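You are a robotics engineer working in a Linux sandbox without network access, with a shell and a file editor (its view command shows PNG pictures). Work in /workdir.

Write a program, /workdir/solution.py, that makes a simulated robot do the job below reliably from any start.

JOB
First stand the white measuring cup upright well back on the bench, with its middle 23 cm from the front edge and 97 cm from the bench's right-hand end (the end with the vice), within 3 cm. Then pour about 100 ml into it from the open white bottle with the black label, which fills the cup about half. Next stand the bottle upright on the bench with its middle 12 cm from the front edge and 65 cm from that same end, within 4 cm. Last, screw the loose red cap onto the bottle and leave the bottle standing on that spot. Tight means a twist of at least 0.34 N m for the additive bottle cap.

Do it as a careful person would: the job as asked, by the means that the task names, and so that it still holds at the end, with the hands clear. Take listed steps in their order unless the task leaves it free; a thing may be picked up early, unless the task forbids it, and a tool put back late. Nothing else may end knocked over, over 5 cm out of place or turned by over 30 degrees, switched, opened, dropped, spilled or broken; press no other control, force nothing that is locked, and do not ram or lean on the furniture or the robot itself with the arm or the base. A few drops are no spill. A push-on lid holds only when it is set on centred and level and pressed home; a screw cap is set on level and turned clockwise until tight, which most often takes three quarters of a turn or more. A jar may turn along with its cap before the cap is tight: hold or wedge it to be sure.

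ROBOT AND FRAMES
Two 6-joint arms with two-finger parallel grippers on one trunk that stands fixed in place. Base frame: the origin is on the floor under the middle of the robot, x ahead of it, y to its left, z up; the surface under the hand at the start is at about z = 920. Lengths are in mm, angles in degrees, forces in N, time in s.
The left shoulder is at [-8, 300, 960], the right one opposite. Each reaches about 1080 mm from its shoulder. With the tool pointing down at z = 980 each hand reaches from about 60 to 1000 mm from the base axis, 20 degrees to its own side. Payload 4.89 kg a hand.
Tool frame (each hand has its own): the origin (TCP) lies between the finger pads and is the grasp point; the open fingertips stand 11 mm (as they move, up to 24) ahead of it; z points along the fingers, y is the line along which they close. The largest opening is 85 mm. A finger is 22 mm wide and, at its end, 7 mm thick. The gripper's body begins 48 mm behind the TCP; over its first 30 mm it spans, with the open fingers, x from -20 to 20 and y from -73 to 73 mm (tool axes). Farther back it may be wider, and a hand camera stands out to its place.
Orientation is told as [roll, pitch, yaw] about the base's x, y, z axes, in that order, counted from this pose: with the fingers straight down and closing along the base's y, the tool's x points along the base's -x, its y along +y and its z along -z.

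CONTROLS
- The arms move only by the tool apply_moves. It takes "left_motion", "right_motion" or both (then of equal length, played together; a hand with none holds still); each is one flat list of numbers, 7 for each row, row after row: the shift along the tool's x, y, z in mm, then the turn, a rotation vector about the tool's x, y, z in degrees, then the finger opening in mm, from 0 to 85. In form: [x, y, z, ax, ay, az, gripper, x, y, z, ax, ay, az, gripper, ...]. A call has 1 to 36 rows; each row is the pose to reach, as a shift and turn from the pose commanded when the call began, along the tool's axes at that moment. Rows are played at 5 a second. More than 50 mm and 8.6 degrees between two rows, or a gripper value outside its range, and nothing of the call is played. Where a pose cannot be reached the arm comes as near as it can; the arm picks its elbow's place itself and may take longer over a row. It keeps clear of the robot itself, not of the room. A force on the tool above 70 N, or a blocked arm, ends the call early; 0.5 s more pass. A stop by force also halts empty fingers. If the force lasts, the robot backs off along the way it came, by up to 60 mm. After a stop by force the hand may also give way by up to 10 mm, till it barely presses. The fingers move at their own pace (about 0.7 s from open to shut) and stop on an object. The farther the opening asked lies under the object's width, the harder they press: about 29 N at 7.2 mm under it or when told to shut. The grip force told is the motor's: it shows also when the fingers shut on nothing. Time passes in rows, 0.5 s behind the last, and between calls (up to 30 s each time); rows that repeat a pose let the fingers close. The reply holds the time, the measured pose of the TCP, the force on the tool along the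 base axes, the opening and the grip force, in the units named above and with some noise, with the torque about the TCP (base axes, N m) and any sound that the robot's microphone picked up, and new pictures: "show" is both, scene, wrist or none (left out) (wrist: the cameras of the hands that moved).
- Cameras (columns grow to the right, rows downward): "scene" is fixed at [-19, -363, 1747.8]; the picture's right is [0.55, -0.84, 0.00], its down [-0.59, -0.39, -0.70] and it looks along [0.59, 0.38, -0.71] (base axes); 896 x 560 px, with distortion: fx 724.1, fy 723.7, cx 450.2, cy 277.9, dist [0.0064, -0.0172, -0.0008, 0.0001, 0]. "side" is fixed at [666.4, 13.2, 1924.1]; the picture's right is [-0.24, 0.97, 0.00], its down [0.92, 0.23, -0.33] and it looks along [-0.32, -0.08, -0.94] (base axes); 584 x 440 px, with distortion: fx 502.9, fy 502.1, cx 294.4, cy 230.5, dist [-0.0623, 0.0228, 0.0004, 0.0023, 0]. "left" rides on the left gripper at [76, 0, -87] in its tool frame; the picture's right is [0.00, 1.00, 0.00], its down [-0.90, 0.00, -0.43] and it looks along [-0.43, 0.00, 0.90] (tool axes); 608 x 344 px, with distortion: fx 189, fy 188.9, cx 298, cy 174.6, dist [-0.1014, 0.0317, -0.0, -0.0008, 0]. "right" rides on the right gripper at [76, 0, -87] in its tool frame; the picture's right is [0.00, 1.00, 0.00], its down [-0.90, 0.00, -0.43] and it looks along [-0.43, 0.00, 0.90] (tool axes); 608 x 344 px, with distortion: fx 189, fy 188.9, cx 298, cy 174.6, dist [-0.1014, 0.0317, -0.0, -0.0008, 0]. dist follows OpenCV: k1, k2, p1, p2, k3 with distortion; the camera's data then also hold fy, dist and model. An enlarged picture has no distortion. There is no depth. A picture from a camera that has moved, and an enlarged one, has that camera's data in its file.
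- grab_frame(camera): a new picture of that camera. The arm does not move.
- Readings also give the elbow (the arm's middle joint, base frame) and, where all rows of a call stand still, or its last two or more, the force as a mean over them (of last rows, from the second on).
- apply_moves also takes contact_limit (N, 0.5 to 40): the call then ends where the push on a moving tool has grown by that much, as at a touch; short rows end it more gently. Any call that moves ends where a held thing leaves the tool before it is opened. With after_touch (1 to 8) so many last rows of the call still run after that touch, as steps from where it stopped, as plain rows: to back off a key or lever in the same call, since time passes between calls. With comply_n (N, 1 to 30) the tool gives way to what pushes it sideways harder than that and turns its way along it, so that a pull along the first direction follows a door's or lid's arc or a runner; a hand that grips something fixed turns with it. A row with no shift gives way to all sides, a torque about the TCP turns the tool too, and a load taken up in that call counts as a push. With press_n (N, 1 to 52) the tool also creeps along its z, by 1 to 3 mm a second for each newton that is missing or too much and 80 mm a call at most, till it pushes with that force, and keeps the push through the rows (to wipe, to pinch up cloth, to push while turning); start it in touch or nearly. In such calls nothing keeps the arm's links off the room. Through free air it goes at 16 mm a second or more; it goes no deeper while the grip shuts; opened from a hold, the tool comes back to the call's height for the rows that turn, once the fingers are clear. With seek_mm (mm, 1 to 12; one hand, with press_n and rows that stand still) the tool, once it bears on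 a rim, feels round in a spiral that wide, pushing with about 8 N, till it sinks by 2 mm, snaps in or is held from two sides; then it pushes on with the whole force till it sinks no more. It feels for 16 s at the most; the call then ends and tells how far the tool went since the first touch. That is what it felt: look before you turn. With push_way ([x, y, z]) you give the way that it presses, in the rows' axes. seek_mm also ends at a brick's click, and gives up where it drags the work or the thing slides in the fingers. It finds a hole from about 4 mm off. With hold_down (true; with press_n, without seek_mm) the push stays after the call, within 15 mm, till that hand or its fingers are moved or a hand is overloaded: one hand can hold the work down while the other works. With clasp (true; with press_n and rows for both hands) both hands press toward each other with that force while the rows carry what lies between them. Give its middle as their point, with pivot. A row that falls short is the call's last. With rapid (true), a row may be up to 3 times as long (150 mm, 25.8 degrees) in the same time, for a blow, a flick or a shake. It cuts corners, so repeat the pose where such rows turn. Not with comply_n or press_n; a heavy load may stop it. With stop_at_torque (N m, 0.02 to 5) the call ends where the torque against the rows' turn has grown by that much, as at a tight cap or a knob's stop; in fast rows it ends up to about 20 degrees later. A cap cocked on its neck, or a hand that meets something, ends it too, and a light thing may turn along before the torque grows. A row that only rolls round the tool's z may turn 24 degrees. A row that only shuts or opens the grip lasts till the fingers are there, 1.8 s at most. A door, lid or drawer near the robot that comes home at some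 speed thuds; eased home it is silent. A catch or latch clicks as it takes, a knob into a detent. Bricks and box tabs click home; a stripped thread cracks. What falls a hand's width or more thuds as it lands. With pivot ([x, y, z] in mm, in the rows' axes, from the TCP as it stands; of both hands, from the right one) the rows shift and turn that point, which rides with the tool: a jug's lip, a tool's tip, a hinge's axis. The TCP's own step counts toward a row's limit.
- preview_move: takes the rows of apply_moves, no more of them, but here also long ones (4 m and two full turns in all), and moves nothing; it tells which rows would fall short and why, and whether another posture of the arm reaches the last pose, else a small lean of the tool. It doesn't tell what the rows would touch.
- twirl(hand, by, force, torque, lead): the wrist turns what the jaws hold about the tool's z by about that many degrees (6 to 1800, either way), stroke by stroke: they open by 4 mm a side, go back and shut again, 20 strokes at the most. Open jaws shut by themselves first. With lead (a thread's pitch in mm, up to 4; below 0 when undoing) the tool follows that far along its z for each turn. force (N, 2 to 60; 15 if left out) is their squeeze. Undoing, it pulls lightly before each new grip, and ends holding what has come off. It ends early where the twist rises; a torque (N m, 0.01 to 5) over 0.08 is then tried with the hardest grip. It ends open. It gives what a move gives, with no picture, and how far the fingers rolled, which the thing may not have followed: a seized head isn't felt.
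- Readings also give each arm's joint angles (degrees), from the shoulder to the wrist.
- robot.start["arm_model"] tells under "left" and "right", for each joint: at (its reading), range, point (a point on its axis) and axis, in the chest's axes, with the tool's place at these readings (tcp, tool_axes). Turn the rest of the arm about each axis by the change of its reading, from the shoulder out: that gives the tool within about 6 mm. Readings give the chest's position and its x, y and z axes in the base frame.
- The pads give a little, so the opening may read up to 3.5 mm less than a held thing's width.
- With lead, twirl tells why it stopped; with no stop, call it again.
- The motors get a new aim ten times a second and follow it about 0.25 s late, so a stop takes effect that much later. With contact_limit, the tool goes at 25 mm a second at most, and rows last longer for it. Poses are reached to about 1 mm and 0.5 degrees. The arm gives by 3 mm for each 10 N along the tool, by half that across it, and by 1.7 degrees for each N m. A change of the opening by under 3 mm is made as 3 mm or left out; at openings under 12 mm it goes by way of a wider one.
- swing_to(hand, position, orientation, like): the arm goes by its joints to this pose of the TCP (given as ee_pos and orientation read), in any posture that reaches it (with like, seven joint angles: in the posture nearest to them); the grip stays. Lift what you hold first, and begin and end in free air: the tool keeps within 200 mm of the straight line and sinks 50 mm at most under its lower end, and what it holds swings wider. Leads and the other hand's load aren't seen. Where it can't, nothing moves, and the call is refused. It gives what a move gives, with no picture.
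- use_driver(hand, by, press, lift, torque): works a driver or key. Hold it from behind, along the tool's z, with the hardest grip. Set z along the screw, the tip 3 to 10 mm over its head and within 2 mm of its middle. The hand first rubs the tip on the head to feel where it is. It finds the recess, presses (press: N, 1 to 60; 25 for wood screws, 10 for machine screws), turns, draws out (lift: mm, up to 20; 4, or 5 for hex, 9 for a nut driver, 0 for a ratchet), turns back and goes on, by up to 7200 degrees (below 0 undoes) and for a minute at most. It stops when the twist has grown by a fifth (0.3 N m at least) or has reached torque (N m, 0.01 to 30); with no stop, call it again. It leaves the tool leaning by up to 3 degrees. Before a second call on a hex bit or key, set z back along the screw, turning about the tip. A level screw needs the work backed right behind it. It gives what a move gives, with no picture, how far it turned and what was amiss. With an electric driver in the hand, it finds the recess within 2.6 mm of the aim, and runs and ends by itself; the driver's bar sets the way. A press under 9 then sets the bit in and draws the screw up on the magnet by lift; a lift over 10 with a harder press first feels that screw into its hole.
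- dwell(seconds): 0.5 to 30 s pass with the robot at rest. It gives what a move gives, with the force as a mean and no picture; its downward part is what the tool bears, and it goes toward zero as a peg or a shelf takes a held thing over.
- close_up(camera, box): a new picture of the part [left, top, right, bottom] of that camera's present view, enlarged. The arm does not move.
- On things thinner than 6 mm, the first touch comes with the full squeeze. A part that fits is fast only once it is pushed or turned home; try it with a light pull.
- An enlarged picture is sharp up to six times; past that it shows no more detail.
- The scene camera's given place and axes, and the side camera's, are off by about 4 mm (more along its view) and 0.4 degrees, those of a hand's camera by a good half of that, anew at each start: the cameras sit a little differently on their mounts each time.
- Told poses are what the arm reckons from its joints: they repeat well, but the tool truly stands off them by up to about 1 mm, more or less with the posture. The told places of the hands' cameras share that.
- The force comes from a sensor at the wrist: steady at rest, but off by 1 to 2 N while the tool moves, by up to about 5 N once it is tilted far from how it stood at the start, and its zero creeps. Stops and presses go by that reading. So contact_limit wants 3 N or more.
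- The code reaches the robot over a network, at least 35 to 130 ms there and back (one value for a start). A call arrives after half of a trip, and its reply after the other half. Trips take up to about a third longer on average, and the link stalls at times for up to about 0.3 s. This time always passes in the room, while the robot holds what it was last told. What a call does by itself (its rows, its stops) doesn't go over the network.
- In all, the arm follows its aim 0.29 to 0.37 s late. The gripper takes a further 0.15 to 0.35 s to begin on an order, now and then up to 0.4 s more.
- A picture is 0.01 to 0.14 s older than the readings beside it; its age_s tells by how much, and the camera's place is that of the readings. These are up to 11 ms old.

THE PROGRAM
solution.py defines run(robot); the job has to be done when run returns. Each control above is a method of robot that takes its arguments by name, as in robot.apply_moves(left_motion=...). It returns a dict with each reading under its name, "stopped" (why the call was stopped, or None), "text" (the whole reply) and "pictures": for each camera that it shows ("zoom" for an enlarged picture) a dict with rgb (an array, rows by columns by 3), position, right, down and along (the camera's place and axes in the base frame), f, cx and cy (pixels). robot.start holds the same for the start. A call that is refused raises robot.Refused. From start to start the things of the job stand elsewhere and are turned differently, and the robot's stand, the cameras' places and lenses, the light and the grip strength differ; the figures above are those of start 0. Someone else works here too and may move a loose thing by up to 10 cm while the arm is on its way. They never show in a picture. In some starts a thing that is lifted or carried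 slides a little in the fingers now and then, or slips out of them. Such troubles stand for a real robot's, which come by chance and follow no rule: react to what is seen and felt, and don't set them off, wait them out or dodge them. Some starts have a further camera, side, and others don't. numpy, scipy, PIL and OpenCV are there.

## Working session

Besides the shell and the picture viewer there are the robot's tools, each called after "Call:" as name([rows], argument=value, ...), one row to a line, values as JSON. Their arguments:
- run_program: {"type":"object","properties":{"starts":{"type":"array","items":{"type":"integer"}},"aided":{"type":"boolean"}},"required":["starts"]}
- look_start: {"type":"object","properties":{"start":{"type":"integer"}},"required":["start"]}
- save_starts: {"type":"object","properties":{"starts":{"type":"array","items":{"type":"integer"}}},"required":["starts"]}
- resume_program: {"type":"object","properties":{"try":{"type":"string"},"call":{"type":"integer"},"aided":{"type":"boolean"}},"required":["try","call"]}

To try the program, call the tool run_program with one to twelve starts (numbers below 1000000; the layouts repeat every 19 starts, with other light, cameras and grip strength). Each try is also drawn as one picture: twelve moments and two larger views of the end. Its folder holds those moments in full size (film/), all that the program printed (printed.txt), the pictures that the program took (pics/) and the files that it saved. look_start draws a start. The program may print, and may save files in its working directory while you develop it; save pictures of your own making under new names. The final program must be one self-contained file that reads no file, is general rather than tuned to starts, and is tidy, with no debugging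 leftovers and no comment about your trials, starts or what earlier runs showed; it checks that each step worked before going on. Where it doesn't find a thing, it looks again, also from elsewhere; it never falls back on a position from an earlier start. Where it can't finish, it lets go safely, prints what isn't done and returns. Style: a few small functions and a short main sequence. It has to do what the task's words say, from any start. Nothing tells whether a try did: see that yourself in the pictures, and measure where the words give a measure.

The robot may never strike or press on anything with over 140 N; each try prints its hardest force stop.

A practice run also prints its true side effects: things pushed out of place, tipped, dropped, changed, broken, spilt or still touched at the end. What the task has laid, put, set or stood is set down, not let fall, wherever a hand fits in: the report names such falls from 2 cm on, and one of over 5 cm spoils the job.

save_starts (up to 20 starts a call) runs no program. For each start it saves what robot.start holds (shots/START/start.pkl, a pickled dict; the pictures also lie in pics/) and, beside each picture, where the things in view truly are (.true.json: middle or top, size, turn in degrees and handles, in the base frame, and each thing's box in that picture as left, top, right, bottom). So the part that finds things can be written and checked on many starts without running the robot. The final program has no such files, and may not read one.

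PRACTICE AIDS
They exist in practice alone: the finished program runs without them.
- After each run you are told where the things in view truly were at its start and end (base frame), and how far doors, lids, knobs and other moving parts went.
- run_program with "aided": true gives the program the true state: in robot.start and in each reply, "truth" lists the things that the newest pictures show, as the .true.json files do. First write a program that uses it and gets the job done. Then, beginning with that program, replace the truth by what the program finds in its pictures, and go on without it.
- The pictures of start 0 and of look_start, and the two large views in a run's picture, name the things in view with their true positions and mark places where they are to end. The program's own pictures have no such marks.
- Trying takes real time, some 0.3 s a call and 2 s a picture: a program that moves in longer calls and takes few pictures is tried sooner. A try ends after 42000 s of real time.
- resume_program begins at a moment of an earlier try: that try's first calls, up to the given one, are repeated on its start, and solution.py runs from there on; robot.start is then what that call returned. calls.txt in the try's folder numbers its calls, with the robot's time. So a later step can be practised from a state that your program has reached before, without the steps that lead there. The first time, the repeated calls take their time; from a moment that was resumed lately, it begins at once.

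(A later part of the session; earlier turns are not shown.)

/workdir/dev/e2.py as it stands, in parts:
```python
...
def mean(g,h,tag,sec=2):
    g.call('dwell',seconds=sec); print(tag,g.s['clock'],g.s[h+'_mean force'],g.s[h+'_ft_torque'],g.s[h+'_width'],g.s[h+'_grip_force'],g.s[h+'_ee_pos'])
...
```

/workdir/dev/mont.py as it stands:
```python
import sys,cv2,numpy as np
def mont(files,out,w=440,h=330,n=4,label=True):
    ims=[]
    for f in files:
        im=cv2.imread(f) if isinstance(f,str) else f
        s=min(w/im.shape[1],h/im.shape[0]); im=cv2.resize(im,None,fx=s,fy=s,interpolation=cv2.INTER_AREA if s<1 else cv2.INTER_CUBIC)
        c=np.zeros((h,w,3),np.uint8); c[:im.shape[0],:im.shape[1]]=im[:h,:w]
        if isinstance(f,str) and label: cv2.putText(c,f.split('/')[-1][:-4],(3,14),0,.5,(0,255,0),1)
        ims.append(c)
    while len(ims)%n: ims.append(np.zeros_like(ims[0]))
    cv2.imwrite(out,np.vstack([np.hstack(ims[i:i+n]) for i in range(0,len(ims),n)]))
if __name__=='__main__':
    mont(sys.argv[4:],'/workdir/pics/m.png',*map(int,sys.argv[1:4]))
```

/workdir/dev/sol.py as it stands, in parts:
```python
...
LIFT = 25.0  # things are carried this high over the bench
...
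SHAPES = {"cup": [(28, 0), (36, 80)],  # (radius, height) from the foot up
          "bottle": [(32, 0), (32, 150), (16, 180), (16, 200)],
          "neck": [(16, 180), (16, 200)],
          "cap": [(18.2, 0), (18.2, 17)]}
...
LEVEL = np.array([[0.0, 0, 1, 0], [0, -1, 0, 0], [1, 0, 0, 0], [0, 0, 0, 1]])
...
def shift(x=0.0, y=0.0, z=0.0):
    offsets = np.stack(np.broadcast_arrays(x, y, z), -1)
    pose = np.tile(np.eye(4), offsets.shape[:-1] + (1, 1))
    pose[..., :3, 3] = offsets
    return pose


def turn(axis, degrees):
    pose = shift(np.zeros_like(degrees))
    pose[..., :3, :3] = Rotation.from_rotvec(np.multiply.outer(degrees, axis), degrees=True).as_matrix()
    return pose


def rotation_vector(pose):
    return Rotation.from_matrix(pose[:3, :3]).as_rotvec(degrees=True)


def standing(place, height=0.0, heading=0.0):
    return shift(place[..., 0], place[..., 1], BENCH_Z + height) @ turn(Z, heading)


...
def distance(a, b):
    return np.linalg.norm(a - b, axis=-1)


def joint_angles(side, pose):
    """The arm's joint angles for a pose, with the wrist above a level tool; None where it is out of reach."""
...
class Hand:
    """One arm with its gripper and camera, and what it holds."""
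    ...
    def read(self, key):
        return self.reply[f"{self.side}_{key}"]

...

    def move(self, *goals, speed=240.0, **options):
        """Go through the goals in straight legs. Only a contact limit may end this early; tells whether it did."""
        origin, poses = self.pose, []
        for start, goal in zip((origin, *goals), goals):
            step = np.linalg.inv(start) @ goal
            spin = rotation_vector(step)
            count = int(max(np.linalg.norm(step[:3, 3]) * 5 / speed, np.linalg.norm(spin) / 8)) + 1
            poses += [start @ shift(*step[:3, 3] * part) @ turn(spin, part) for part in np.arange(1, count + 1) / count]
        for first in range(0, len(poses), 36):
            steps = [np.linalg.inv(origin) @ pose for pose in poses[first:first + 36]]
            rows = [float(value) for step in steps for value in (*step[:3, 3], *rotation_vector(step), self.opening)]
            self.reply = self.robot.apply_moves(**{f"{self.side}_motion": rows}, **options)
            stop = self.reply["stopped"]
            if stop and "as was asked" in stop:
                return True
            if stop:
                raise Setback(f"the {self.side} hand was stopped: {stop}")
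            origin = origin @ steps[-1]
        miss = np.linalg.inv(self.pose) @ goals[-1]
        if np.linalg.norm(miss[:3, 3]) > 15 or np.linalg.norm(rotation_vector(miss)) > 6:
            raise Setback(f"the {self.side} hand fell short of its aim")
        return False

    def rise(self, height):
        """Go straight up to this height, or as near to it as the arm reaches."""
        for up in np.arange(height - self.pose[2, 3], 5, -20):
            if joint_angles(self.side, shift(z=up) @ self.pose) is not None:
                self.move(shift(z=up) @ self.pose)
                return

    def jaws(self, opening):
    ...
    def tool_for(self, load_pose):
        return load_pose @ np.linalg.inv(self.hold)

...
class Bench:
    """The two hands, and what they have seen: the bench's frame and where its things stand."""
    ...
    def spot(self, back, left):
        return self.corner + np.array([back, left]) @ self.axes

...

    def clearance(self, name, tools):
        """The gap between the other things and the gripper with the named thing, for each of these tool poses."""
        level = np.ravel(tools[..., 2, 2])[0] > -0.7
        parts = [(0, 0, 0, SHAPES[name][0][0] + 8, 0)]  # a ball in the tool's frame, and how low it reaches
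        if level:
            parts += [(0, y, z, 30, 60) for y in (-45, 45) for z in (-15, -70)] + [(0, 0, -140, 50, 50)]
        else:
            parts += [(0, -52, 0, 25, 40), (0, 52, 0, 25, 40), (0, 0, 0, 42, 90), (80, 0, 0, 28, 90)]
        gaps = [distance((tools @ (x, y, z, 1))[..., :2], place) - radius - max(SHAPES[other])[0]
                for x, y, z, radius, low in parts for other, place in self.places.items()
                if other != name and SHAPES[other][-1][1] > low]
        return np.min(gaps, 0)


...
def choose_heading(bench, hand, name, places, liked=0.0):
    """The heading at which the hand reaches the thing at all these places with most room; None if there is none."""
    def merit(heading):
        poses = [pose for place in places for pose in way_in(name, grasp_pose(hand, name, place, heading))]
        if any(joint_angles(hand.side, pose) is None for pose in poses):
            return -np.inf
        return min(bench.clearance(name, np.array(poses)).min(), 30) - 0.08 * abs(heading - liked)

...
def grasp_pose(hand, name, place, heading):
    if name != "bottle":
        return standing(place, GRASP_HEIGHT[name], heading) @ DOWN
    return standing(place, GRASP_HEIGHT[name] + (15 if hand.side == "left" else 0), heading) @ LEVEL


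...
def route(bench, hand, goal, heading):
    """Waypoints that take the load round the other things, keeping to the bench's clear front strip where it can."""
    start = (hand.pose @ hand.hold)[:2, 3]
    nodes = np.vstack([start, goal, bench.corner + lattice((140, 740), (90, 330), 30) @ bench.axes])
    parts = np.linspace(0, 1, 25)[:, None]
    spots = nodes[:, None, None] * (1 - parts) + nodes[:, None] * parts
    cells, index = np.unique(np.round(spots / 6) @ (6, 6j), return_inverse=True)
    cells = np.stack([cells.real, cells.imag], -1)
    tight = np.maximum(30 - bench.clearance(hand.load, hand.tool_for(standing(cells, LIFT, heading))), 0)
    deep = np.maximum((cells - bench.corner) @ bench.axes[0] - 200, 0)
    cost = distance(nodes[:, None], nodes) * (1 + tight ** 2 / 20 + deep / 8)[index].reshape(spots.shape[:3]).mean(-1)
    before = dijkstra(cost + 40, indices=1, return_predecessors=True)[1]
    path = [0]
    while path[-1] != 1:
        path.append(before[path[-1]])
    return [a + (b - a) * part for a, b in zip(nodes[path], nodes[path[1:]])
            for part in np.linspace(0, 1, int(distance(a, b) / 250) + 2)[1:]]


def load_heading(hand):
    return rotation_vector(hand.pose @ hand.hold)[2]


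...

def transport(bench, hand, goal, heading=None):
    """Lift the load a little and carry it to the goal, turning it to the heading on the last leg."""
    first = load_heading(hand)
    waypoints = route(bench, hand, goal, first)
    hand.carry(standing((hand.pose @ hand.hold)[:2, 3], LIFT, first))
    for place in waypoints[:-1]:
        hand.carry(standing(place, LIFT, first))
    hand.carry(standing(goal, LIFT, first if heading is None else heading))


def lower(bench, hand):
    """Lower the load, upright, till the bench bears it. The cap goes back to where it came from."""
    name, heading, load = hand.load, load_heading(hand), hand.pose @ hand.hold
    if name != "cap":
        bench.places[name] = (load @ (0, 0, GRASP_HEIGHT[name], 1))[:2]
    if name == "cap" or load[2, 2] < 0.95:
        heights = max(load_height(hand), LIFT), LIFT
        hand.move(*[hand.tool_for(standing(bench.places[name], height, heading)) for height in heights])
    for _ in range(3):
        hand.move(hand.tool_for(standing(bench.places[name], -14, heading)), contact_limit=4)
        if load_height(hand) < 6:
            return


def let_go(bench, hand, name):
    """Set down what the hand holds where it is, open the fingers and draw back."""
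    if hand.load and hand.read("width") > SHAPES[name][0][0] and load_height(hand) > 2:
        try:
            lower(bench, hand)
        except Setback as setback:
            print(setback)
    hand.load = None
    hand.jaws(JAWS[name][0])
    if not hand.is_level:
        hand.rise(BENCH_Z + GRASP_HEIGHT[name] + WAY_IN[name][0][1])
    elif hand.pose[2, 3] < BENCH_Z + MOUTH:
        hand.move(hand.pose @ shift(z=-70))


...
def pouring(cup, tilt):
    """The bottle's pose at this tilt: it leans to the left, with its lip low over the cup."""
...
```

View /workdir/runs/017_start53/film.png

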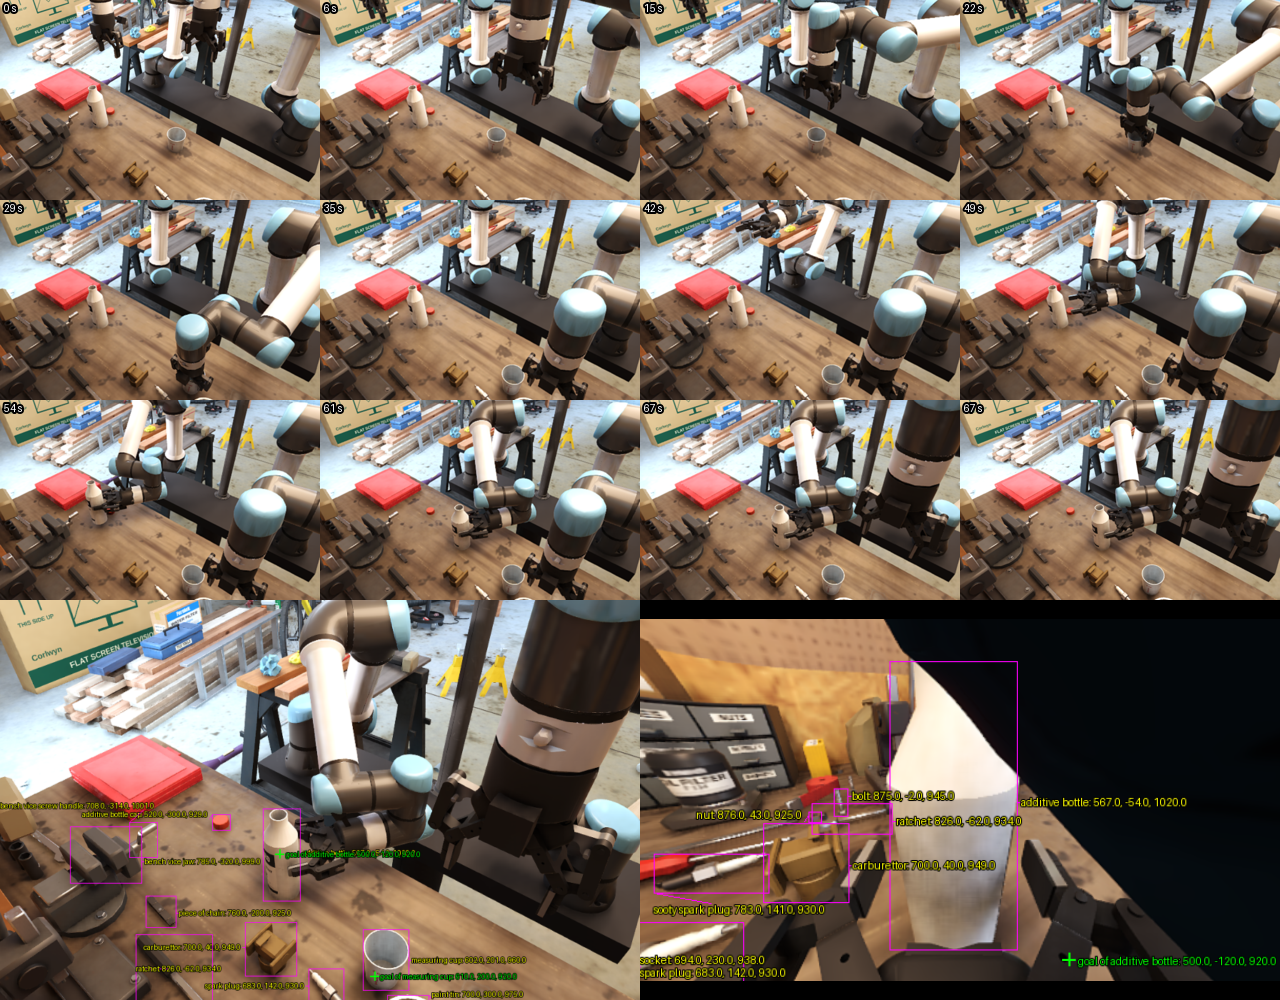

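```bash
cd /workdir/dev; python3 - <<'EOF'
s = open('sol.py').read()
def rep(a, b):
    global s
    assert s.count(a) == 1, (s.count(a), a)
    s = s.replace(a, b)
def between(a, b, new):
    global s
    i = s.index(a); j = s.index(b, i)
    s = s[:i] + new + s[j:]
rep("def move(self, *goals, speed=240.0, **options):", "def move(self, *goals, speed=240.0, exact=True, **options):")
rep("if np.linalg.norm(miss[:3, 3]) > 15 or np.linalg.norm(rotation_vector(miss)) > 6:", "if exact and (np.linalg.norm(miss[:3, 3]) > 15 or np.linalg.norm(rotation_vector(miss)) > 6):")
rep('''        for up in np.arange(height - self.pose[2, 3], 5, -20):
            if joint_angles(self.side, shift(z=up) @ self.pose) is not None:
                self.move(shift(z=up) @ self.pose)
                return
''', '''        if height > self.pose[2, 3] + 5:
            self.move(shift(z=height - self.pose[2, 3]) @ self.pose, exact=False)

    def reaches(self, pose):
        return joint_angles(self.side, pose) is not None
''')
rep("hand.move(hand.pose @ shift(z=-70))", "hand.move(hand.pose @ shift(z=-70), exact=False)")
rep("if any(joint_angles(hand.side, pose) is None for pose in poses):", "if not all(map(hand.reaches, poses)):")
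rep('''    def clearance(self, name, tools):
        """The gap between the other things and the gripper with the named thing, for each of these tool poses."""
        level = np.ravel(tools[..., 2, 2])[0] > -0.7
        parts = [(0, 0, 0, SHAPES[name][0][0] + 8, 0)]  # a ball in the tool's frame, and how low it reaches
        if level:
''', '''    def clearance(self, name, tools, held):
        """For each tool pose, the gap between the other things and the gripper that fetches or holds the named one."""
        parts = [(0, 0, 0, SHAPES[name][0][0] + 8, 0)] * held  # balls in the tool's frame, and how low they reach
        if np.ravel(tools[..., 2, 2])[0] > -0.7:
''')
rep("bench.clearance(name, np.array(poses)).min()", "bench.clearance(name, np.array(poses), False).min()")
rep("hand.tool_for(standing(cells, LIFT, heading))), 0)", "hand.tool_for(standing(cells, LIFT, heading)), True), 0)")
between('def transport(', 'def lower(', '''def transport(bench, hand, goal, heading=None):
    """Lift the load a little and carry it to the goal, turning it to the heading as early as the arm can."""
    now = load_heading(hand)
    heading = now if heading is None else heading
    waypoints = route(bench, hand, goal, heading)
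    hand.carry(standing((hand.pose @ hand.hold)[:2, 3], LIFT, now))
    for place in waypoints:
        options = np.linspace(heading, now, 7)
        now = next((angle for angle in options if hand.reaches(hand.tool_for(standing(place, LIFT, angle)))), heading)
        hand.carry(standing(place, LIFT, now))


''')
open('sol.py', 'w').write(s)
EOF
sed -n '/def clearance/,/^def way_in/p' sol.py
cat > t_plan.py <<'EOF'
# offline: for a grid of bottle/cup places, is the planned pick and carry within reach all along?
exec(open('sol.py').read())
class H(Hand):
    def __init__(s, side, att): s.side, s._p, s.load, s.bad = side, shift(470, -300 if side == 'right' else 300, 1300) @ att, None, []
    @property
    def pose(s): return s._p
    def carry(s, lp, speed=0):
        goal = s.tool_for(lp); step = np.linalg.inv(s._p) @ goal
        for part in np.linspace(0, 1, 9):
            p = s._p @ shift(*step[:3, 3] * part) @ turn(rotation_vector(step), part)
            if not s.reaches(p): s.bad.append(p[:2, 3].round())
        s._p = goal
for corner in ((380, -770), (380, -820), (430, -820)):
    b = Bench.__new__(Bench); b.corner, b.axes = np.array(corner, float), np.eye(2)
    print(corner)
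    for back in range(50, 421, 60):
        row = ''
        for left in range(260, 901, 40):
            b.places = {'cup': b.spot(230, 970), 'cap': b.spot(140, 470), 'bottle': b.spot(back, left)}
            h = H('right', LEVEL); hd = choose_heading(b, h, 'bottle', [b.places['bottle']])
            if hd is None: row += '    -'; continue
            h._p = grasp_pose(h, 'bottle', b.places['bottle'], hd); h.load = 'bottle'; h.hold = np.linalg.inv(h._p) @ standing(b.places['bottle'], 0, hd)
            transport(b, h, pouring(b.places['cup'], 0)[:2, 3], 0.0)
            row += '%4d%s' % (hd, '!' if h.bad else ' ')
        print('%4d' % back, row)
EOF
OMP_NUM_THREADS=1 python3 t_plan.py
```

```text
    def clearance(self, name, tools, held):
        """For each tool pose, the gap between the other things and the gripper that fetches or holds the named one."""
        parts = [(0, 0, 0, SHAPES[name][0][0] + 8, 0)] * held  # balls in the tool's frame, and how low they reach
        if np.ravel(tools[..., 2, 2])[0] > -0.7:
            parts += [(0, y, z, 30, 60) for y in (-45, 45) for z in (-15, -70)] + [(0, 0, -140, 50, 50)]
        else:
            parts += [(0, -52, 0, 25, 40), (0, 52, 0, 25, 40), (0, 0, 0, 42, 90), (80, 0, 0, 28, 90)]
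        gaps = [distance((tools @ (x, y, z, 1))[..., :2], place) - radius - max(SHAPES[other])[0]
                for x, y, z, radius, low in parts for other, place in self.places.items()
                if other != name and SHAPES[other][-1][1] > low]
        return np.min(gaps, 0)


def way_in(name, grasp):
(380, -770)
  50  -40  -35  -30  -25  -15  -10   -5    0    0    0    0    0    0    0    0    0    0 
 110  -35  -30  -25  -20  -15!  -5    0    0    0    0    0    0    0    0    0    0    0 
 170  -20  -20  -15  -10   -5    0    0    0    0    0    0    0    0    0    0    0   25 
 230    0!   0!   0!   0    0    0    0    0    0    0    0    0    0    0    0   45   60 
 290    0!   0!   0!   0    0    0    0    0    0    0    0    0    0    0    0   55   60 
 350    0!   0!   0!   0    0    0    0    0    0    0    0    0    0    0    0   20   60 
 410    0!   0!   0    0    0    0    0    0    0    0    0    0    0    0    0   10   30 
(380, -820)
  50  -45! -40  -35  -30  -25  -20  -10   -5    0    0    0    0    0    0    0    0    0 
 110  -40  -35  -30  -25  -20! -15  -10    0    0    0    0    0    0    0    0    0    0 
 170  -15  -20  -20  -15! -10   -5    0    0    0    0    0    0    0    0    0    0   25 
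 230    0!   0!   0!   0    0    0    0    0    0    0    0    0    0    0    0   45   60 
 290    0!   0!   0!   0    0    0    0    0    0    0    0    0    0    0    0   55   60 
 350    0!   0!   0!   0    0    0    0    0    0    0    0    0    0    0    0   20   60 
 410    0!   0!   0    0    0    0    0    0    0    0    0    0    0    0    0   10   30 
(430, -820)
  50  -40  -35  -30  -25  -20  -15  -10   -5    0    0    0    0    0    0    0    0    0 
 110  -25  -25  -20  -15  -15   -5    0    0    0    0    0    0    0    0    0    0    0 
 170   -5    0    0    0    0    0    0    0    0    0    0    0    0    0    0    0   25 
 230    0    0    0    0    0    0    0    0    0    0    0    0    0    0    0   45   60 
 290    0    0    0    0    0    0    0    0    0    0    0    0    0    0    0   55   60 
 350    0    0    0    0    0    0    0    0    0    0    0    0    0    0    0   20   60 
 410    0    0    0    0    0    0    0    0    0    0    0    0    0    0    0   10   30 
```

```bash
cd /workdir/dev; python3 - <<'EOF'
s = open('sol.py').read()
def rep(a, b):
    global s
    assert s.count(a) == 1, (s.count(a), a)
    s = s.replace(a, b)
rep('''    tight = np.maximum(30 - bench.clearance(hand.load, hand.tool_for(standing(cells, LIFT, heading)), True), 0)
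    deep = np.maximum((cells - bench.corner) @ bench.axes[0] - 200, 0)
    cost = distance(nodes[:, None], nodes) * (1 + tight ** 2 / 20 + deep / 8)[index].reshape(spots.shape[:3]).mean(-1)
''', '''    tools = hand.tool_for(standing(cells, LIFT, heading))
    tight = np.maximum(30 - bench.clearance(hand.load, tools, True), 0)
    deep = np.maximum((cells - bench.corner) @ bench.axes[0] - 200, 0)
    toll = tight ** 2 / 20 + deep / 8 + np.where([hand.reaches(tool) for tool in tools], 1, 30)
    cost = distance(nodes[:, None], nodes) * toll[index].reshape(spots.shape[:3]).mean(-1)
''')
open('sol.py', 'w').write(s)
t = open('t_plan.py').read().replace("for left in range(260, 901, 40)", "for left in (260,300,340,380,420,460,540,620,700,780)").replace("(380, -770), (380, -820), (430, -820)", "(380, -770), (380, -820)")
open('t_plan.py', 'w').write(t)
EOF
time OMP_NUM_THREADS=1 python3 t_plan.py
```

```text
(380, -770)
  50  -40  -35  -30  -25  -15  -10    0    0    0    0 
 110  -35  -30  -25  -20  -15   -5    0    0    0    0 
 170  -20  -20  -15  -10   -5    0    0    0    0    0 
 230    0    0    0    0    0    0    0    0    0    0 
 290    0    0    0    0    0    0    0    0    0    0 
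 350    0    0    0    0    0    0    0    0    0    0 
 410    0    0    0    0    0    0    0    0    0    0 
(380, -820)
  50  -45  -40  -35  -30  -25  -20   -5    0    0    0 
 110  -40  -35  -30  -25  -20  -15    0    0    0    0 
 170  -15  -20  -20  -15  -10   -5    0    0    0    0 
 230    0    0    0    0    0    0    0    0    0    0 
 290    0    0    0    0    0    0    0    0    0    0 
 350    0    0    0    0    0    0    0    0    0    0 
 410    0    0    0    0    0    0    0    0    0    0 
real	1m10.010s
user	1m9.067s
sys	0m0.557s
```

```bash
cd /workdir; grep -l "tighten True" runs/*/out.txt | wc -l; grep -H -v "^\[" runs/0{09,10,11,15,17}_*/out.txt | grep -v -e "job is done" -e "cup holds" -e "cannot get" | cut -c6-150; echo; grep -h "tighten False" runs/0{09,10,11,15,17}_*/out.txt | wc -l; for d in runs/017_*; do echo $d $(grep "watch_load cap" $d/out.txt | sed 's/.*cap \(\[[^]]*\]\) \([0-9.]*\).*/\1 \2/' | tr '\n' ' ') $(grep twirl $d/out.txt | awk '{print $(NF-1)}'); done
```

```text
16
009_start21/out.txt:True 255.0 the twist at the wrist rose to the torque asked for
009_start23/out.txt:Traceback (most recent call last):
009_start23/out.txt:  File "solution.py", line 719, in run
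009_start23/out.txt:    try: _run(SPY)
009_start23/out.txt:         ~~~~^^^^^
009_start23/out.txt:  File "solution.py", line 681, in run
009_start23/out.txt:    step(bench)
009_start23/out.txt:    ~~~~^^^^^^^
009_start23/out.txt:  File "solution.py", line 602, in pour
009_start23/out.txt:    meter(hand, cup, gauge)
009_start23/out.txt:    ~~~~~^^^^^^^^^^^^^^^^^^
009_start23/out.txt:  File "solution.py", line 578, in meter
009_start23/out.txt:    raise Trouble(f"the bottle gave only {volume:.0f} ml")
009_start23/out.txt:<run_path>.Trouble: the bottle gave only 0 ml
010_start40/out.txt:on 0 0 off [  2.  -1. 113.] tilt 1 0 z 1147.6 None row's line, as far along as the tool got
010_start40/out.txt:twirl off [  0.  -1. 110.] tilt 0 0 z 1146.7 438.0 t the wrist rose to the torque asked for
010_start40/out.txt:pull off [  0.   0. 110.] tilt 0 0 z 1147.9 None row's line, as far along as the tool got
010_start41/out.txt:on 2 0 off [  4.   0. 109.] tilt 0 0 z 1143.5 None row's line, as far along as the tool got
010_start41/out.txt:twirl off [  5.   0. 109.] tilt 0 0 z 1143.8 540.0 
010_start41/out.txt:pull off [  5.   1. 117.] tilt 0 0 z 1151.9 None 
010_start42/out.txt:on 3.5 0 off [  4.   0. 109.] tilt 0 0 z 1144.2 None row's line, as far along as the tool got
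010_start42/out.txt:twirl off [  0.   0. 110.] tilt 0 0 z 1144.7 384.0 t the wrist rose to the torque asked for
010_start42/out.txt:pull off [  1.  -1. 109.] tilt 0 0 z 1145.1 None row's line, as far along as the tool got
010_start43/out.txt:on 5 0 off [  6.   1. 109.] tilt 0 0 z 1147.9 None 
010_start43/out.txt:twirl off [  8.   2. 109.] tilt 0 0 z 1148.0 540.0 
010_start43/out.txt:pull off [  8.   2. 117.] tilt 0 0 z 1155.9 None 
010_start44/out.txt:on 7 0 off [  7.   0. 109.] tilt 0 0 z 1143.2 None 
010_start44/out.txt:twirl off [  3.  -1. 109.] tilt 0 0 z 1143.6 540.0 
010_start44/out.txt:pull off [  3.  -1. 117.] tilt 0 0 z 1151.0 None 
010_start45/out.txt:on 10 0 off [ 10.   0. 109.] tilt 0 0 z 1144.2 None row's line, as far along as the tool got
010_start45/out.txt:twirl off [  7.   0. 109.] tilt 0 0 z 1144.4 540.0 
010_start45/out.txt:pull off [  7.   0. 117.] tilt 0 0 z 1152.1 None 
010_start46/out.txt:on 0 6 off [  1.  -1. 114.] tilt 6 1 z 1149.7 None row's line, as far along as the tool got
010_start46/out.txt:twirl off [  1.   0. 110.] tilt 1 1 z 1148.8 384.0 t the wrist rose to the torque asked for
010_start46/out.txt:pull off [  1.   0. 110.] tilt 1 1 z 1150.0 None row's line, as far along as the tool got
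010_start47/out.txt:on 0 12 off [  4.   0. 115.] tilt 12 0 z 1149.6 None row's line, as far along as the tool got
010_start47/out.txt:twirl off [  0.   0. 110.] tilt 0 0 z 1151.2 540.0 
010_start47/out.txt:pull off [  0.   1. 110.] tilt 1 1 z 1152.3 None row's line, as far along as the tool got
011_start23/out.txt:the left hand was stopped: stopped in row 5 (left hand): the held thing left the tool; the commanded pose is now the measured
011_start23/out.txt:the cup slipped in the fingers
011_start23/out.txt:the bottle does not stand on its spot; not done: review
011_start35/out.txt:the right hand fell short of its aim
011_start35/out.txt:the right hand fell short of its aim; not done: pour, stand bottle, screw cap, review
011_start35/out.txt:the right hand fell short of its aim
011_start37/out.txt:the bottle slipped in the fingers
011_start37/out.txt:the right hand fell short of its aim
011_start37/out.txt:the right hand fell short of its aim; not done: pour, stand bottle, screw cap, review
011_start37/out.txt:the right hand fell short of its aim
015_start23/out.txt:the left hand fell short of its aim
015_start23/out.txt:the bottle was not found; not done: review
015_start35/out.txt:the cup shows only 0 ml; not done: pour, stand bottle, screw cap, review
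015_start37/out.txt:the bottle was not found; not done: review
015_start52/out.txt:the cup slipped in the fingers
017_start35/out.txt:the cup slipped in the fingers
017_start35/out.txt:the bottle slipped in the fingers
017_start53/out.txt:the cup slipped in the fingers
017_start53/out.txt:the right hand fell short of its aim
017_start53/out.txt:the right hand fell short of its aim; not done: pour, stand bottle, screw cap, review
017_start63/out.txt:the left hand was stopped: stopped in row 5 (left hand): the held thing left the tool; the commanded pose is now the measured

0
runs/017_start35 [ 1.1 0.1 -1.9 -0. ] 0.90 [ 1.7 0.2 -1.8 0. ] 0.75 [ 1.7 0. -1.6 -0.1] 0.69 256.0
runs/017_start53
runs/017_start55 [-0.5 -0.2 1.4 -0.1] 0.94 [-0.6 -0.4 1.2 -0.1] 0.93 [-0.6 -0.4 1.1 -0.1] 0.94 252.0
runs/017_start57 [ 0.3 -0. -0.2 -0.1] 0.93 [ 0. 0.1 -0.6 -0.1] 0.89 [ 0.5 -0.1 -0.1 -0.1] 0.89 261.0
runs/017_start58 [-0.6 0.1 0.2 0. ] 0.63 [-0.2 0.1 0.5 0.1] 0.49 [-0.3 0.1 0.1 -0. ] 0.52 254.0
runs/017_start60 [-1.2 0. 1.7 0. ] 0.78 [-1.2 -0.2 1.7 0. ] 0.71 [-1. -0.1 2. -0. ] 0.63 254.0
runs/017_start62 [ 1.3 -0.1 -0.9 -0.1] 0.77 [ 1.8 -0.1 -2.1 -0.1] 0.65 [ 1.7 -0.4 -1.9 -0.1] 0.67 261.0
runs/017_start63 [-0.6 0. 1.2 -0.1] 0.64 [-0.8 0.3 1. -0.1] 0.65 [-0.4 -0.1 1. -0. ] 0.66 256.0
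```

```bash
cd /workdir; cat > dev/hook_w.py <<'EOF'

def fz(): return SPY.dwell(seconds=3.0)['right_ft_force'][2]
_grip, _carry, _lower, _let_go = Hand.grip, Hand.carry, lower, let_go
def grip(self, name, *a):
    if self.side == 'right' and name == 'bottle': self.zero = fz()
    _grip(self, name, *a)
def carry(self, *a):
    _carry(self, *a)
    if getattr(self, 'zero', None) is not None: print('weight at pick %.2f' % (self.zero - fz())); self.zero = None
def let_go(bench, hand, name):
    w = hand.side == 'right' and hand.load == 'bottle'
    if w: f = fz()
    _let_go(bench, hand, name)
    if w: print('weight at set-down %.2f' % (fz() - f))
Hand.grip, Hand.carry = grip, carry
EOF
cat dev/sol.py dev/hook.py dev/hook_w.py > solution.py; python3 -c "import ast;ast.parse(open('solution.py').read())"
```

```text
(no output)
```

Call:
run_program(starts=[53,64,65,66], aided=true)

```text
start 53: the program ran to its end; ended at 233 s after 233 calls; force stops 0; side effects: none; picture: runs/018_start53/film.png
truly, at the start (base frame, mm): measuring cup middle [497.0, 62.0, 960.0], turned 102.0 degrees; long workbench top [830.0, 450.0, 920.0], turned 180.0 degrees; additive bottle middle [596.0, -278.0, 1020.0], turned 24.0 degrees; additive bottle cap middle [520.0, -300.0, 929.0], turned 180.0 degrees; bench vice screw handle middle [708.0, -314.0, 1001.0], turned to 840.0 degrees (shut 0.0, open 4800.0); bench vice jaw middle [785.0, -320.0, 999.0], slid to 14.0 (shut 0.0, open 80.0); piece of chain middle [760.0, -200.0, 925.0], turned -95.0 degrees; socket case lid middle [538.0, -610.0, 956.0], turned to -0.0 degrees (shut 0.0, open 115.0)
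truly, at the end (base frame, mm): measuring cup middle [608.0, 201.0, 960.0], turned 103.0 degrees; long workbench top [830.0, 450.0, 920.0], turned 180.0 degrees; additive bottle middle [505.0, -118.0, 1020.0], turned 13.0 degrees; paint tin middle [700.0, 300.0, 975.0], turned -90.0 degrees; socket middle [694.0, 230.0, 938.0], turned -88.0 degrees; socket case lid middle [538.0, -610.0, 956.0], turned to -0.0 degrees (shut 0.0, open 115.0); additive bottle cap middle [505.0, -118.0, 1130.0], turned -92.0 degrees; spark plug middle [683.0, 142.0, 930.0], turned -100.0 degrees; carburettor middle [700.0, 40.0, 949.0], turned -90.0 degrees; socket case middle [540.0, -610.0, 931.0], turned -90.0 degrees; sooty spark plug middle [783.0, 141.0, 930.0], turned -85.0 degrees; socket middle [693.0, 381.0, 937.0], turned -86.0 degrees; bench vice screw handle middle [708.0, -314.0, 1001.0], turned to 840.0 degrees (shut 0.0, open 4800.0); screwdriver middle [821.0, 175.0, 931.0], turned -93.0 degrees; piston middle [759.0, 389.0, 946.0], turned -92.0 degrees; fitted spark plug middle [870.0, 340.0, 991.0], turned -176.0 degrees
truly, parts that move: bench vice screw handle turns from 0 (shut) to 4800 (open) degrees: 840 at the start, 840 to 840 on the way, 840 at the end; bench vice jaw slides from 0 (shut) to 80 (open) mm: 14 at the start, 14 to 14 on the way, 14 at the end; socket case lid turns from 0 (shut) to 115 (open) degrees: -0 at the start, -0 to -0 on the way, -0 at the end; chain splitter lever turns from 0 (shut) to 70 (open) degrees: -0 at the start, -0 to -0 on the way, -0 at the end; chain splitter ram slides from 0 (shut) to 28 (open) mm: -0 at the start, -0 to -0 on the way, -0 at the end; spark test button slides from 0 (shut) to 5 (open) mm: -0 at the start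, -0 to -0 on the way, -0 at the end
weight at pick 2.70
the cup holds about 104 ml
weight at set-down 1.70
the job is done
 sim 233.2 wall 1100

start 64: the program ran to its end; ended at 259 s after 263 calls; force stops 0; side effects: none; picture: runs/018_start64/film.png
truly, at the start (base frame, mm): measuring cup middle [586.0, -16.0, 960.0], turned -8.0 degrees; long workbench top [830.0, 450.0, 920.0], turned 180.0 degrees; additive bottle middle [574.0, -204.0, 1020.0], turned -46.0 degrees; additive bottle cap middle [520.0, -300.0, 929.0], turned 180.0 degrees; carburettor middle [700.0, 40.0, 949.0], turned -90.0 degrees; bench vice screw handle middle [708.0, -314.0, 1001.0], turned to 840.0 degrees (shut 0.0, open 4800.0); spark plug middle [683.0, 142.0, 930.0], turned -100.0 degrees
truly, at the end (base frame, mm): measuring cup middle [607.0, 203.0, 960.0], turned -8.0 degrees; long workbench top [830.0, 450.0, 920.0], turned 180.0 degrees; additive bottle middle [496.0, -116.0, 1020.0], turned -59.0 degrees; paint tin middle [700.0, 300.0, 975.0], turned -90.0 degrees; socket case lid middle [538.0, -610.0, 956.0], turned to -0.0 degrees (shut 0.0, open 115.0); socket middle [694.0, 230.0, 938.0], turned -88.0 degrees; additive bottle cap middle [496.0, -116.0, 1130.0], turned -98.0 degrees; spark plug middle [683.0, 142.0, 930.0], turned -100.0 degrees; carburettor middle [700.0, 40.0, 949.0], turned -90.0 degrees; socket case middle [540.0, -610.0, 931.0], turned -90.0 degrees; sooty spark plug middle [783.0, 141.0, 930.0], turned -85.0 degrees; socket middle [693.0, 381.0, 937.0], turned -86.0 degrees; bench vice screw handle middle [708.0, -314.0, 1001.0], turned to 840.0 degrees (shut 0.0, open 4800.0); screwdriver middle [821.0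, 175.0, 931.0], turned -93.0 degrees; piston middle [759.0, 389.0, 946.0], turned -92.0 degrees; fitted spark plug middle [870.0, 340.0, 991.0], turned -176.0 degrees
truly, parts that move: bench vice screw handle turns from 0 (shut) to 4800 (open) degrees: 840 at the start, 840 to 840 on the way, 840 at the end; bench vice jaw slides from 0 (shut) to 80 (open) mm: 14 at the start, 14 to 14 on the way, 14 at the end; chain splitter lever turns from 0 (shut) to 70 (open) degrees: -0 at the start, -0 to -0 on the way, -0 at the end; chain splitter ram slides from 0 (shut) to 28 (open) mm: -0 at the start, -0 to -0 on the way, -0 at the end; socket case lid turns from 0 (shut) to 115 (open) degrees: -0 at the start, -0 to -0 on the way, -0 at the end; spark test button slides from 0 (shut) to 5 (open) mm: -0 at the start, -0 to -0 on the way, -0 at the end
weight at pick 2.90
the cup holds about 96 ml
weight at set-down 1.50
the job is done
 sim 259.0 wall 1335

start 65: the program ran to its end; ended at 241 s after 224 calls; force stops 0; side effects: none; picture: runs/018_start65/film.png
truly, at the start (base frame, mm): measuring cup middle [503.0, -129.0, 960.0], turned -102.0 degrees; long workbench top [830.0, 450.0, 920.0], turned -180.0 degrees; additive bottle middle [662.0, -402.0, 1020.0], turned -40.0 degrees; additive bottle cap middle [520.0, -300.0, 929.0], turned 180.0 degrees; carburettor middle [700.0, 40.0, 949.0], turned -90.0 degrees
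truly, at the end (base frame, mm): measuring cup middle [610.0, 198.0, 960.0], turned -103.0 degrees; long workbench top [830.0, 450.0, 920.0], turned -180.0 degrees; additive bottle middle [497.0, -124.0, 1020.0], turned -51.0 degrees; paint tin middle [700.0, 300.0, 975.0], turned -90.0 degrees; socket case lid middle [538.0, -610.0, 956.0], turned to -0.0 degrees (shut 0.0, open 115.0); socket middle [694.0, 230.0, 938.0], turned -88.0 degrees; spark plug middle [683.0, 142.0, 930.0], turned -100.0 degrees; additive bottle cap middle [497.0, -124.0, 1130.0], turned -93.0 degrees; carburettor middle [700.0, 40.0, 949.0], turned -90.0 degrees; socket case middle [540.0, -610.0, 931.0], turned -90.0 degrees; sooty spark plug middle [783.0, 142.0, 930.0], turned -85.0 degrees; socket middle [693.0, 381.0, 937.0], turned -86.0 degrees; bench vice screw handle middle [708.0, -314.0, 1001.0], turned to 840.0 degrees (shut 0.0, open 4800.0); screwdriver middle [821.0, 176.0, 931.0], turned -93.0 degrees; piston middle [759.0, 389.0, 946.0], turned -92.0 degrees; fitted spark plug middle [870.0, 340.0, 991.0], turned -176.0 degrees
truly, parts that move: bench vice screw handle turns from 0 (shut) to 4800 (open) degrees: 840 at the start, 840 to 840 on the way, 840 at the end; bench vice jaw slides from 0 (shut) to 80 (open) mm: 14 at the start, 14 to 14 on the way, 14 at the end; chain splitter lever turns from 0 (shut) to 70 (open) degrees: -0 at the start, -0 to -0 on the way, -0 at the end; chain splitter ram slides from 0 (shut) to 28 (open) mm: -0 at the start, -0 to -0 on the way, -0 at the end; socket case lid turns from 0 (shut) to 115 (open) degrees: -0 at the start, -0 to -0 on the way, -0 at the end; spark test button slides from 0 (shut) to 5 (open) mm: -0 at the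 start, -0 to -0 on the way, -0 at the end
weight at pick 3.10
the cup holds about 96 ml
weight at set-down 1.80
the job is done
 sim 241.3 wall 1012

start 66: the program ran to its end; ended at 226 s after 232 calls; force stops 0; side effects: none; picture: runs/018_start66/film.png
truly, at the start (base frame, mm): measuring cup middle [551.0, 124.0, 960.0], turned -171.0 degrees; long workbench top [830.0, 450.0, 920.0], turned 180.0 degrees; additive bottle middle [649.0, -185.0, 1020.0], turned 28.0 degrees; additive bottle cap middle [520.0, -300.0, 929.0], turned 180.0 degrees; bench vice screw handle middle [708.0, -314.0, 1001.0], turned to 840.0 degrees (shut 0.0, open 4800.0); carburettor middle [700.0, 40.0, 949.0], turned -90.0 degrees; spark plug middle [683.0, 142.0, 930.0], turned -100.0 degrees
truly, at the end (base frame, mm): measuring cup middle [608.0, 196.0, 960.0], turned -170.0 degrees; long workbench top [830.0, 450.0, 920.0], turned 180.0 degrees; additive bottle middle [500.0, -125.0, 1020.0], turned 15.0 degrees; socket case lid middle [538.0, -610.0, 956.0], turned to -0.0 degrees (shut 0.0, open 115.0); socket case middle [540.0, -610.0, 931.0], turned -90.0 degrees; additive bottle cap middle [520.0, -300.0, 929.0], turned 180.0 degrees; carburettor middle [700.0, 40.0, 949.0], turned -90.0 degrees
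truly, parts that move: bench vice screw handle turns from 0 (shut) to 4800 (open) degrees: 840 at the start, 840 to 840 on the way, 840 at the end; bench vice jaw slides from 0 (shut) to 80 (open) mm: 14 at the start, 14 to 14 on the way, 14 at the end; chain splitter lever turns from 0 (shut) to 70 (open) degrees: -0 at the start, -0 to -0 on the way, -0 at the end; chain splitter ram slides from 0 (shut) to 28 (open) mm: -0 at the start, -0 to -0 on the way, -0 at the end; socket case lid turns from 0 (shut) to 115 (open) degrees: -0 at the start, -0 to -0 on the way, -0 at the end; spark test button slides from 0 (shut) to 5 (open) mm: -0 at the start, -0 to -0 on the way, -0 at the end
weight at pick 3.00
the bottle slipped in the fingers
weight at set-down -1.20
weight at pick 2.80
the cup holds about 103 ml
weight at set-down 1.20
the cap was not found; not done: screw cap, review
 sim 225.6 wall 1113
```

```bash
cd /workdir; head -3 runs/018_start66/out.txt; tail -12 runs/018_start66/out.txt | cut -c1-140; grep -n "tip 0.0" runs/018_start64/out.txt; grep -A14 "tip 0.0" runs/018_start64/out.txt | cut -c1-100; P=runs/018_start66/pics; L=$(ls $P/*_right.png | tail -7); python3 dev/mont.py 608 344 2 $(echo $L | cut -d' ' -f1,2,3,4)
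```

```text
[8 7.9] search cup [550. 122.] 0.46 [-1. -2.]
[8 7.9] search bottle [ 645.  -185.2] 0.66 [-4.  -0.2]
[8 7.9] search cap [ 514.9 -300.1] 0.50 [-5.1 -0.1]
[199 185.2] fit sight bottle [ 499.8 -123.6    1.9] 0.72 err [-0.2  0.4  1.9] tilt 0.0/0 t0.07
[201 186.5] fit sight bottle [ 499.5 -124.1    1.5] 0.72 err [-0.5 -0.1  1.5] tilt 0.0/0 t0.07
[203 188.0] fit sight bottle [ 500.7 -125.5    1.1] 0.53 err [ 0.7 -1.5  1.1] tilt 0.0/0 t0.06
[206 191.4] fit grip bottle [1.6 0.6 1.7 0.8] 0.52 err [ 1.7 -2.3  1.6] tilt 0.8/0 t0.12
[208 193.9] fit pinpoint neck [ 502.7 -127.4   -1.3] 0.91 err [ 2.7 -2.4 -1.3] tilt 0.0/0 t0.05
[210 195.2] fit pinpoint neck [ 502.3 -128.     0.1] 0.96 err [ 2.3 -3.   0.1] tilt 0.0/0 t0.05
[213 197.8] fit sight cap [ 520.  -304.9    0.5] 0.42 err [-0.  -4.9  0.5] tilt 0.0/0 t0.05
[219 205.6] search cap [ 518.2 -305.6] 0.33 [-1.8 -5.6]
[223 211.4] search cap [ 519.3 -305. ] 0.27 [-0.7 -5. ]
[227 217.7] search cap [ 519.3 -304.8] 0.33 [-0.7 -4.8]
the cap was not found; not done: screw cap, review
[232 225.6] end wall 1113
157:[186 127.9] tip 0.0
[186 127.9] tip 0.0
[188 132.6] vol 95.7 1
the cup holds about 96 ml
[188 132.6] route [[578.0, 62.0], [498.0, -118.0]] t0.41
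[190 133.9] fit watch_load bottle [-1.3  0.2 -1.7 -3.1] 0.51 err [ 1.1 -1.4 -1.7] tilt 6.0/3 t0.14
[192 135.3] fit watch_load bottle [-1.6  0.3 -2.4 -3.1] 0.46 err [ 0.5 -1.2 -1.9] tilt 2.8/0 t0.13
[194 138.0] fit watch_load bottle [-1.3  0.3 -1.3 -2.8] 0.43 err [ 1.  -0.6 -1. ] tilt 2.6/0 t0.12
[196 143.9] STOP apply_moves stopped in row 1 (right hand): the force on the tool changed by as muc 
weight at set-down 1.50
[200 150.4] fit sight bottle [ 499.5 -117.8   -1.7] 0.66 err [ 2.5 -0.8 -1.7] tilt 0.0/0 t0.08
[210 170.8] fit sight bottle [ 499.4 -119.8   -0.1] 0.63 err [ 2.4 -2.8 -0.1] tilt 0.0/0 t0.08
[212 172.7] fit sight bottle [ 498.3 -118.6    0.9] 0.68 err [ 1.3 -1.6  0.9] tilt 0.0/0 t0.08
[214 174.0] fit sight bottle [ 498.4 -118.7    0.4] 0.67 err [ 1.4 -1.7  0.4] tilt 0.0/0 t0.08
[216 175.5] fit sight bottle [ 497.9 -118.1   -0.1] 0.48 err [ 0.9 -1.1 -0.1] tilt 0.0/0 t0.08
[219 178.9] fit grip bottle [ 0.2 -0.7  1.1 -2.9] 0.57 err [ 0.6 -0.9  0.3] tilt 2.9/0 t0.13
```

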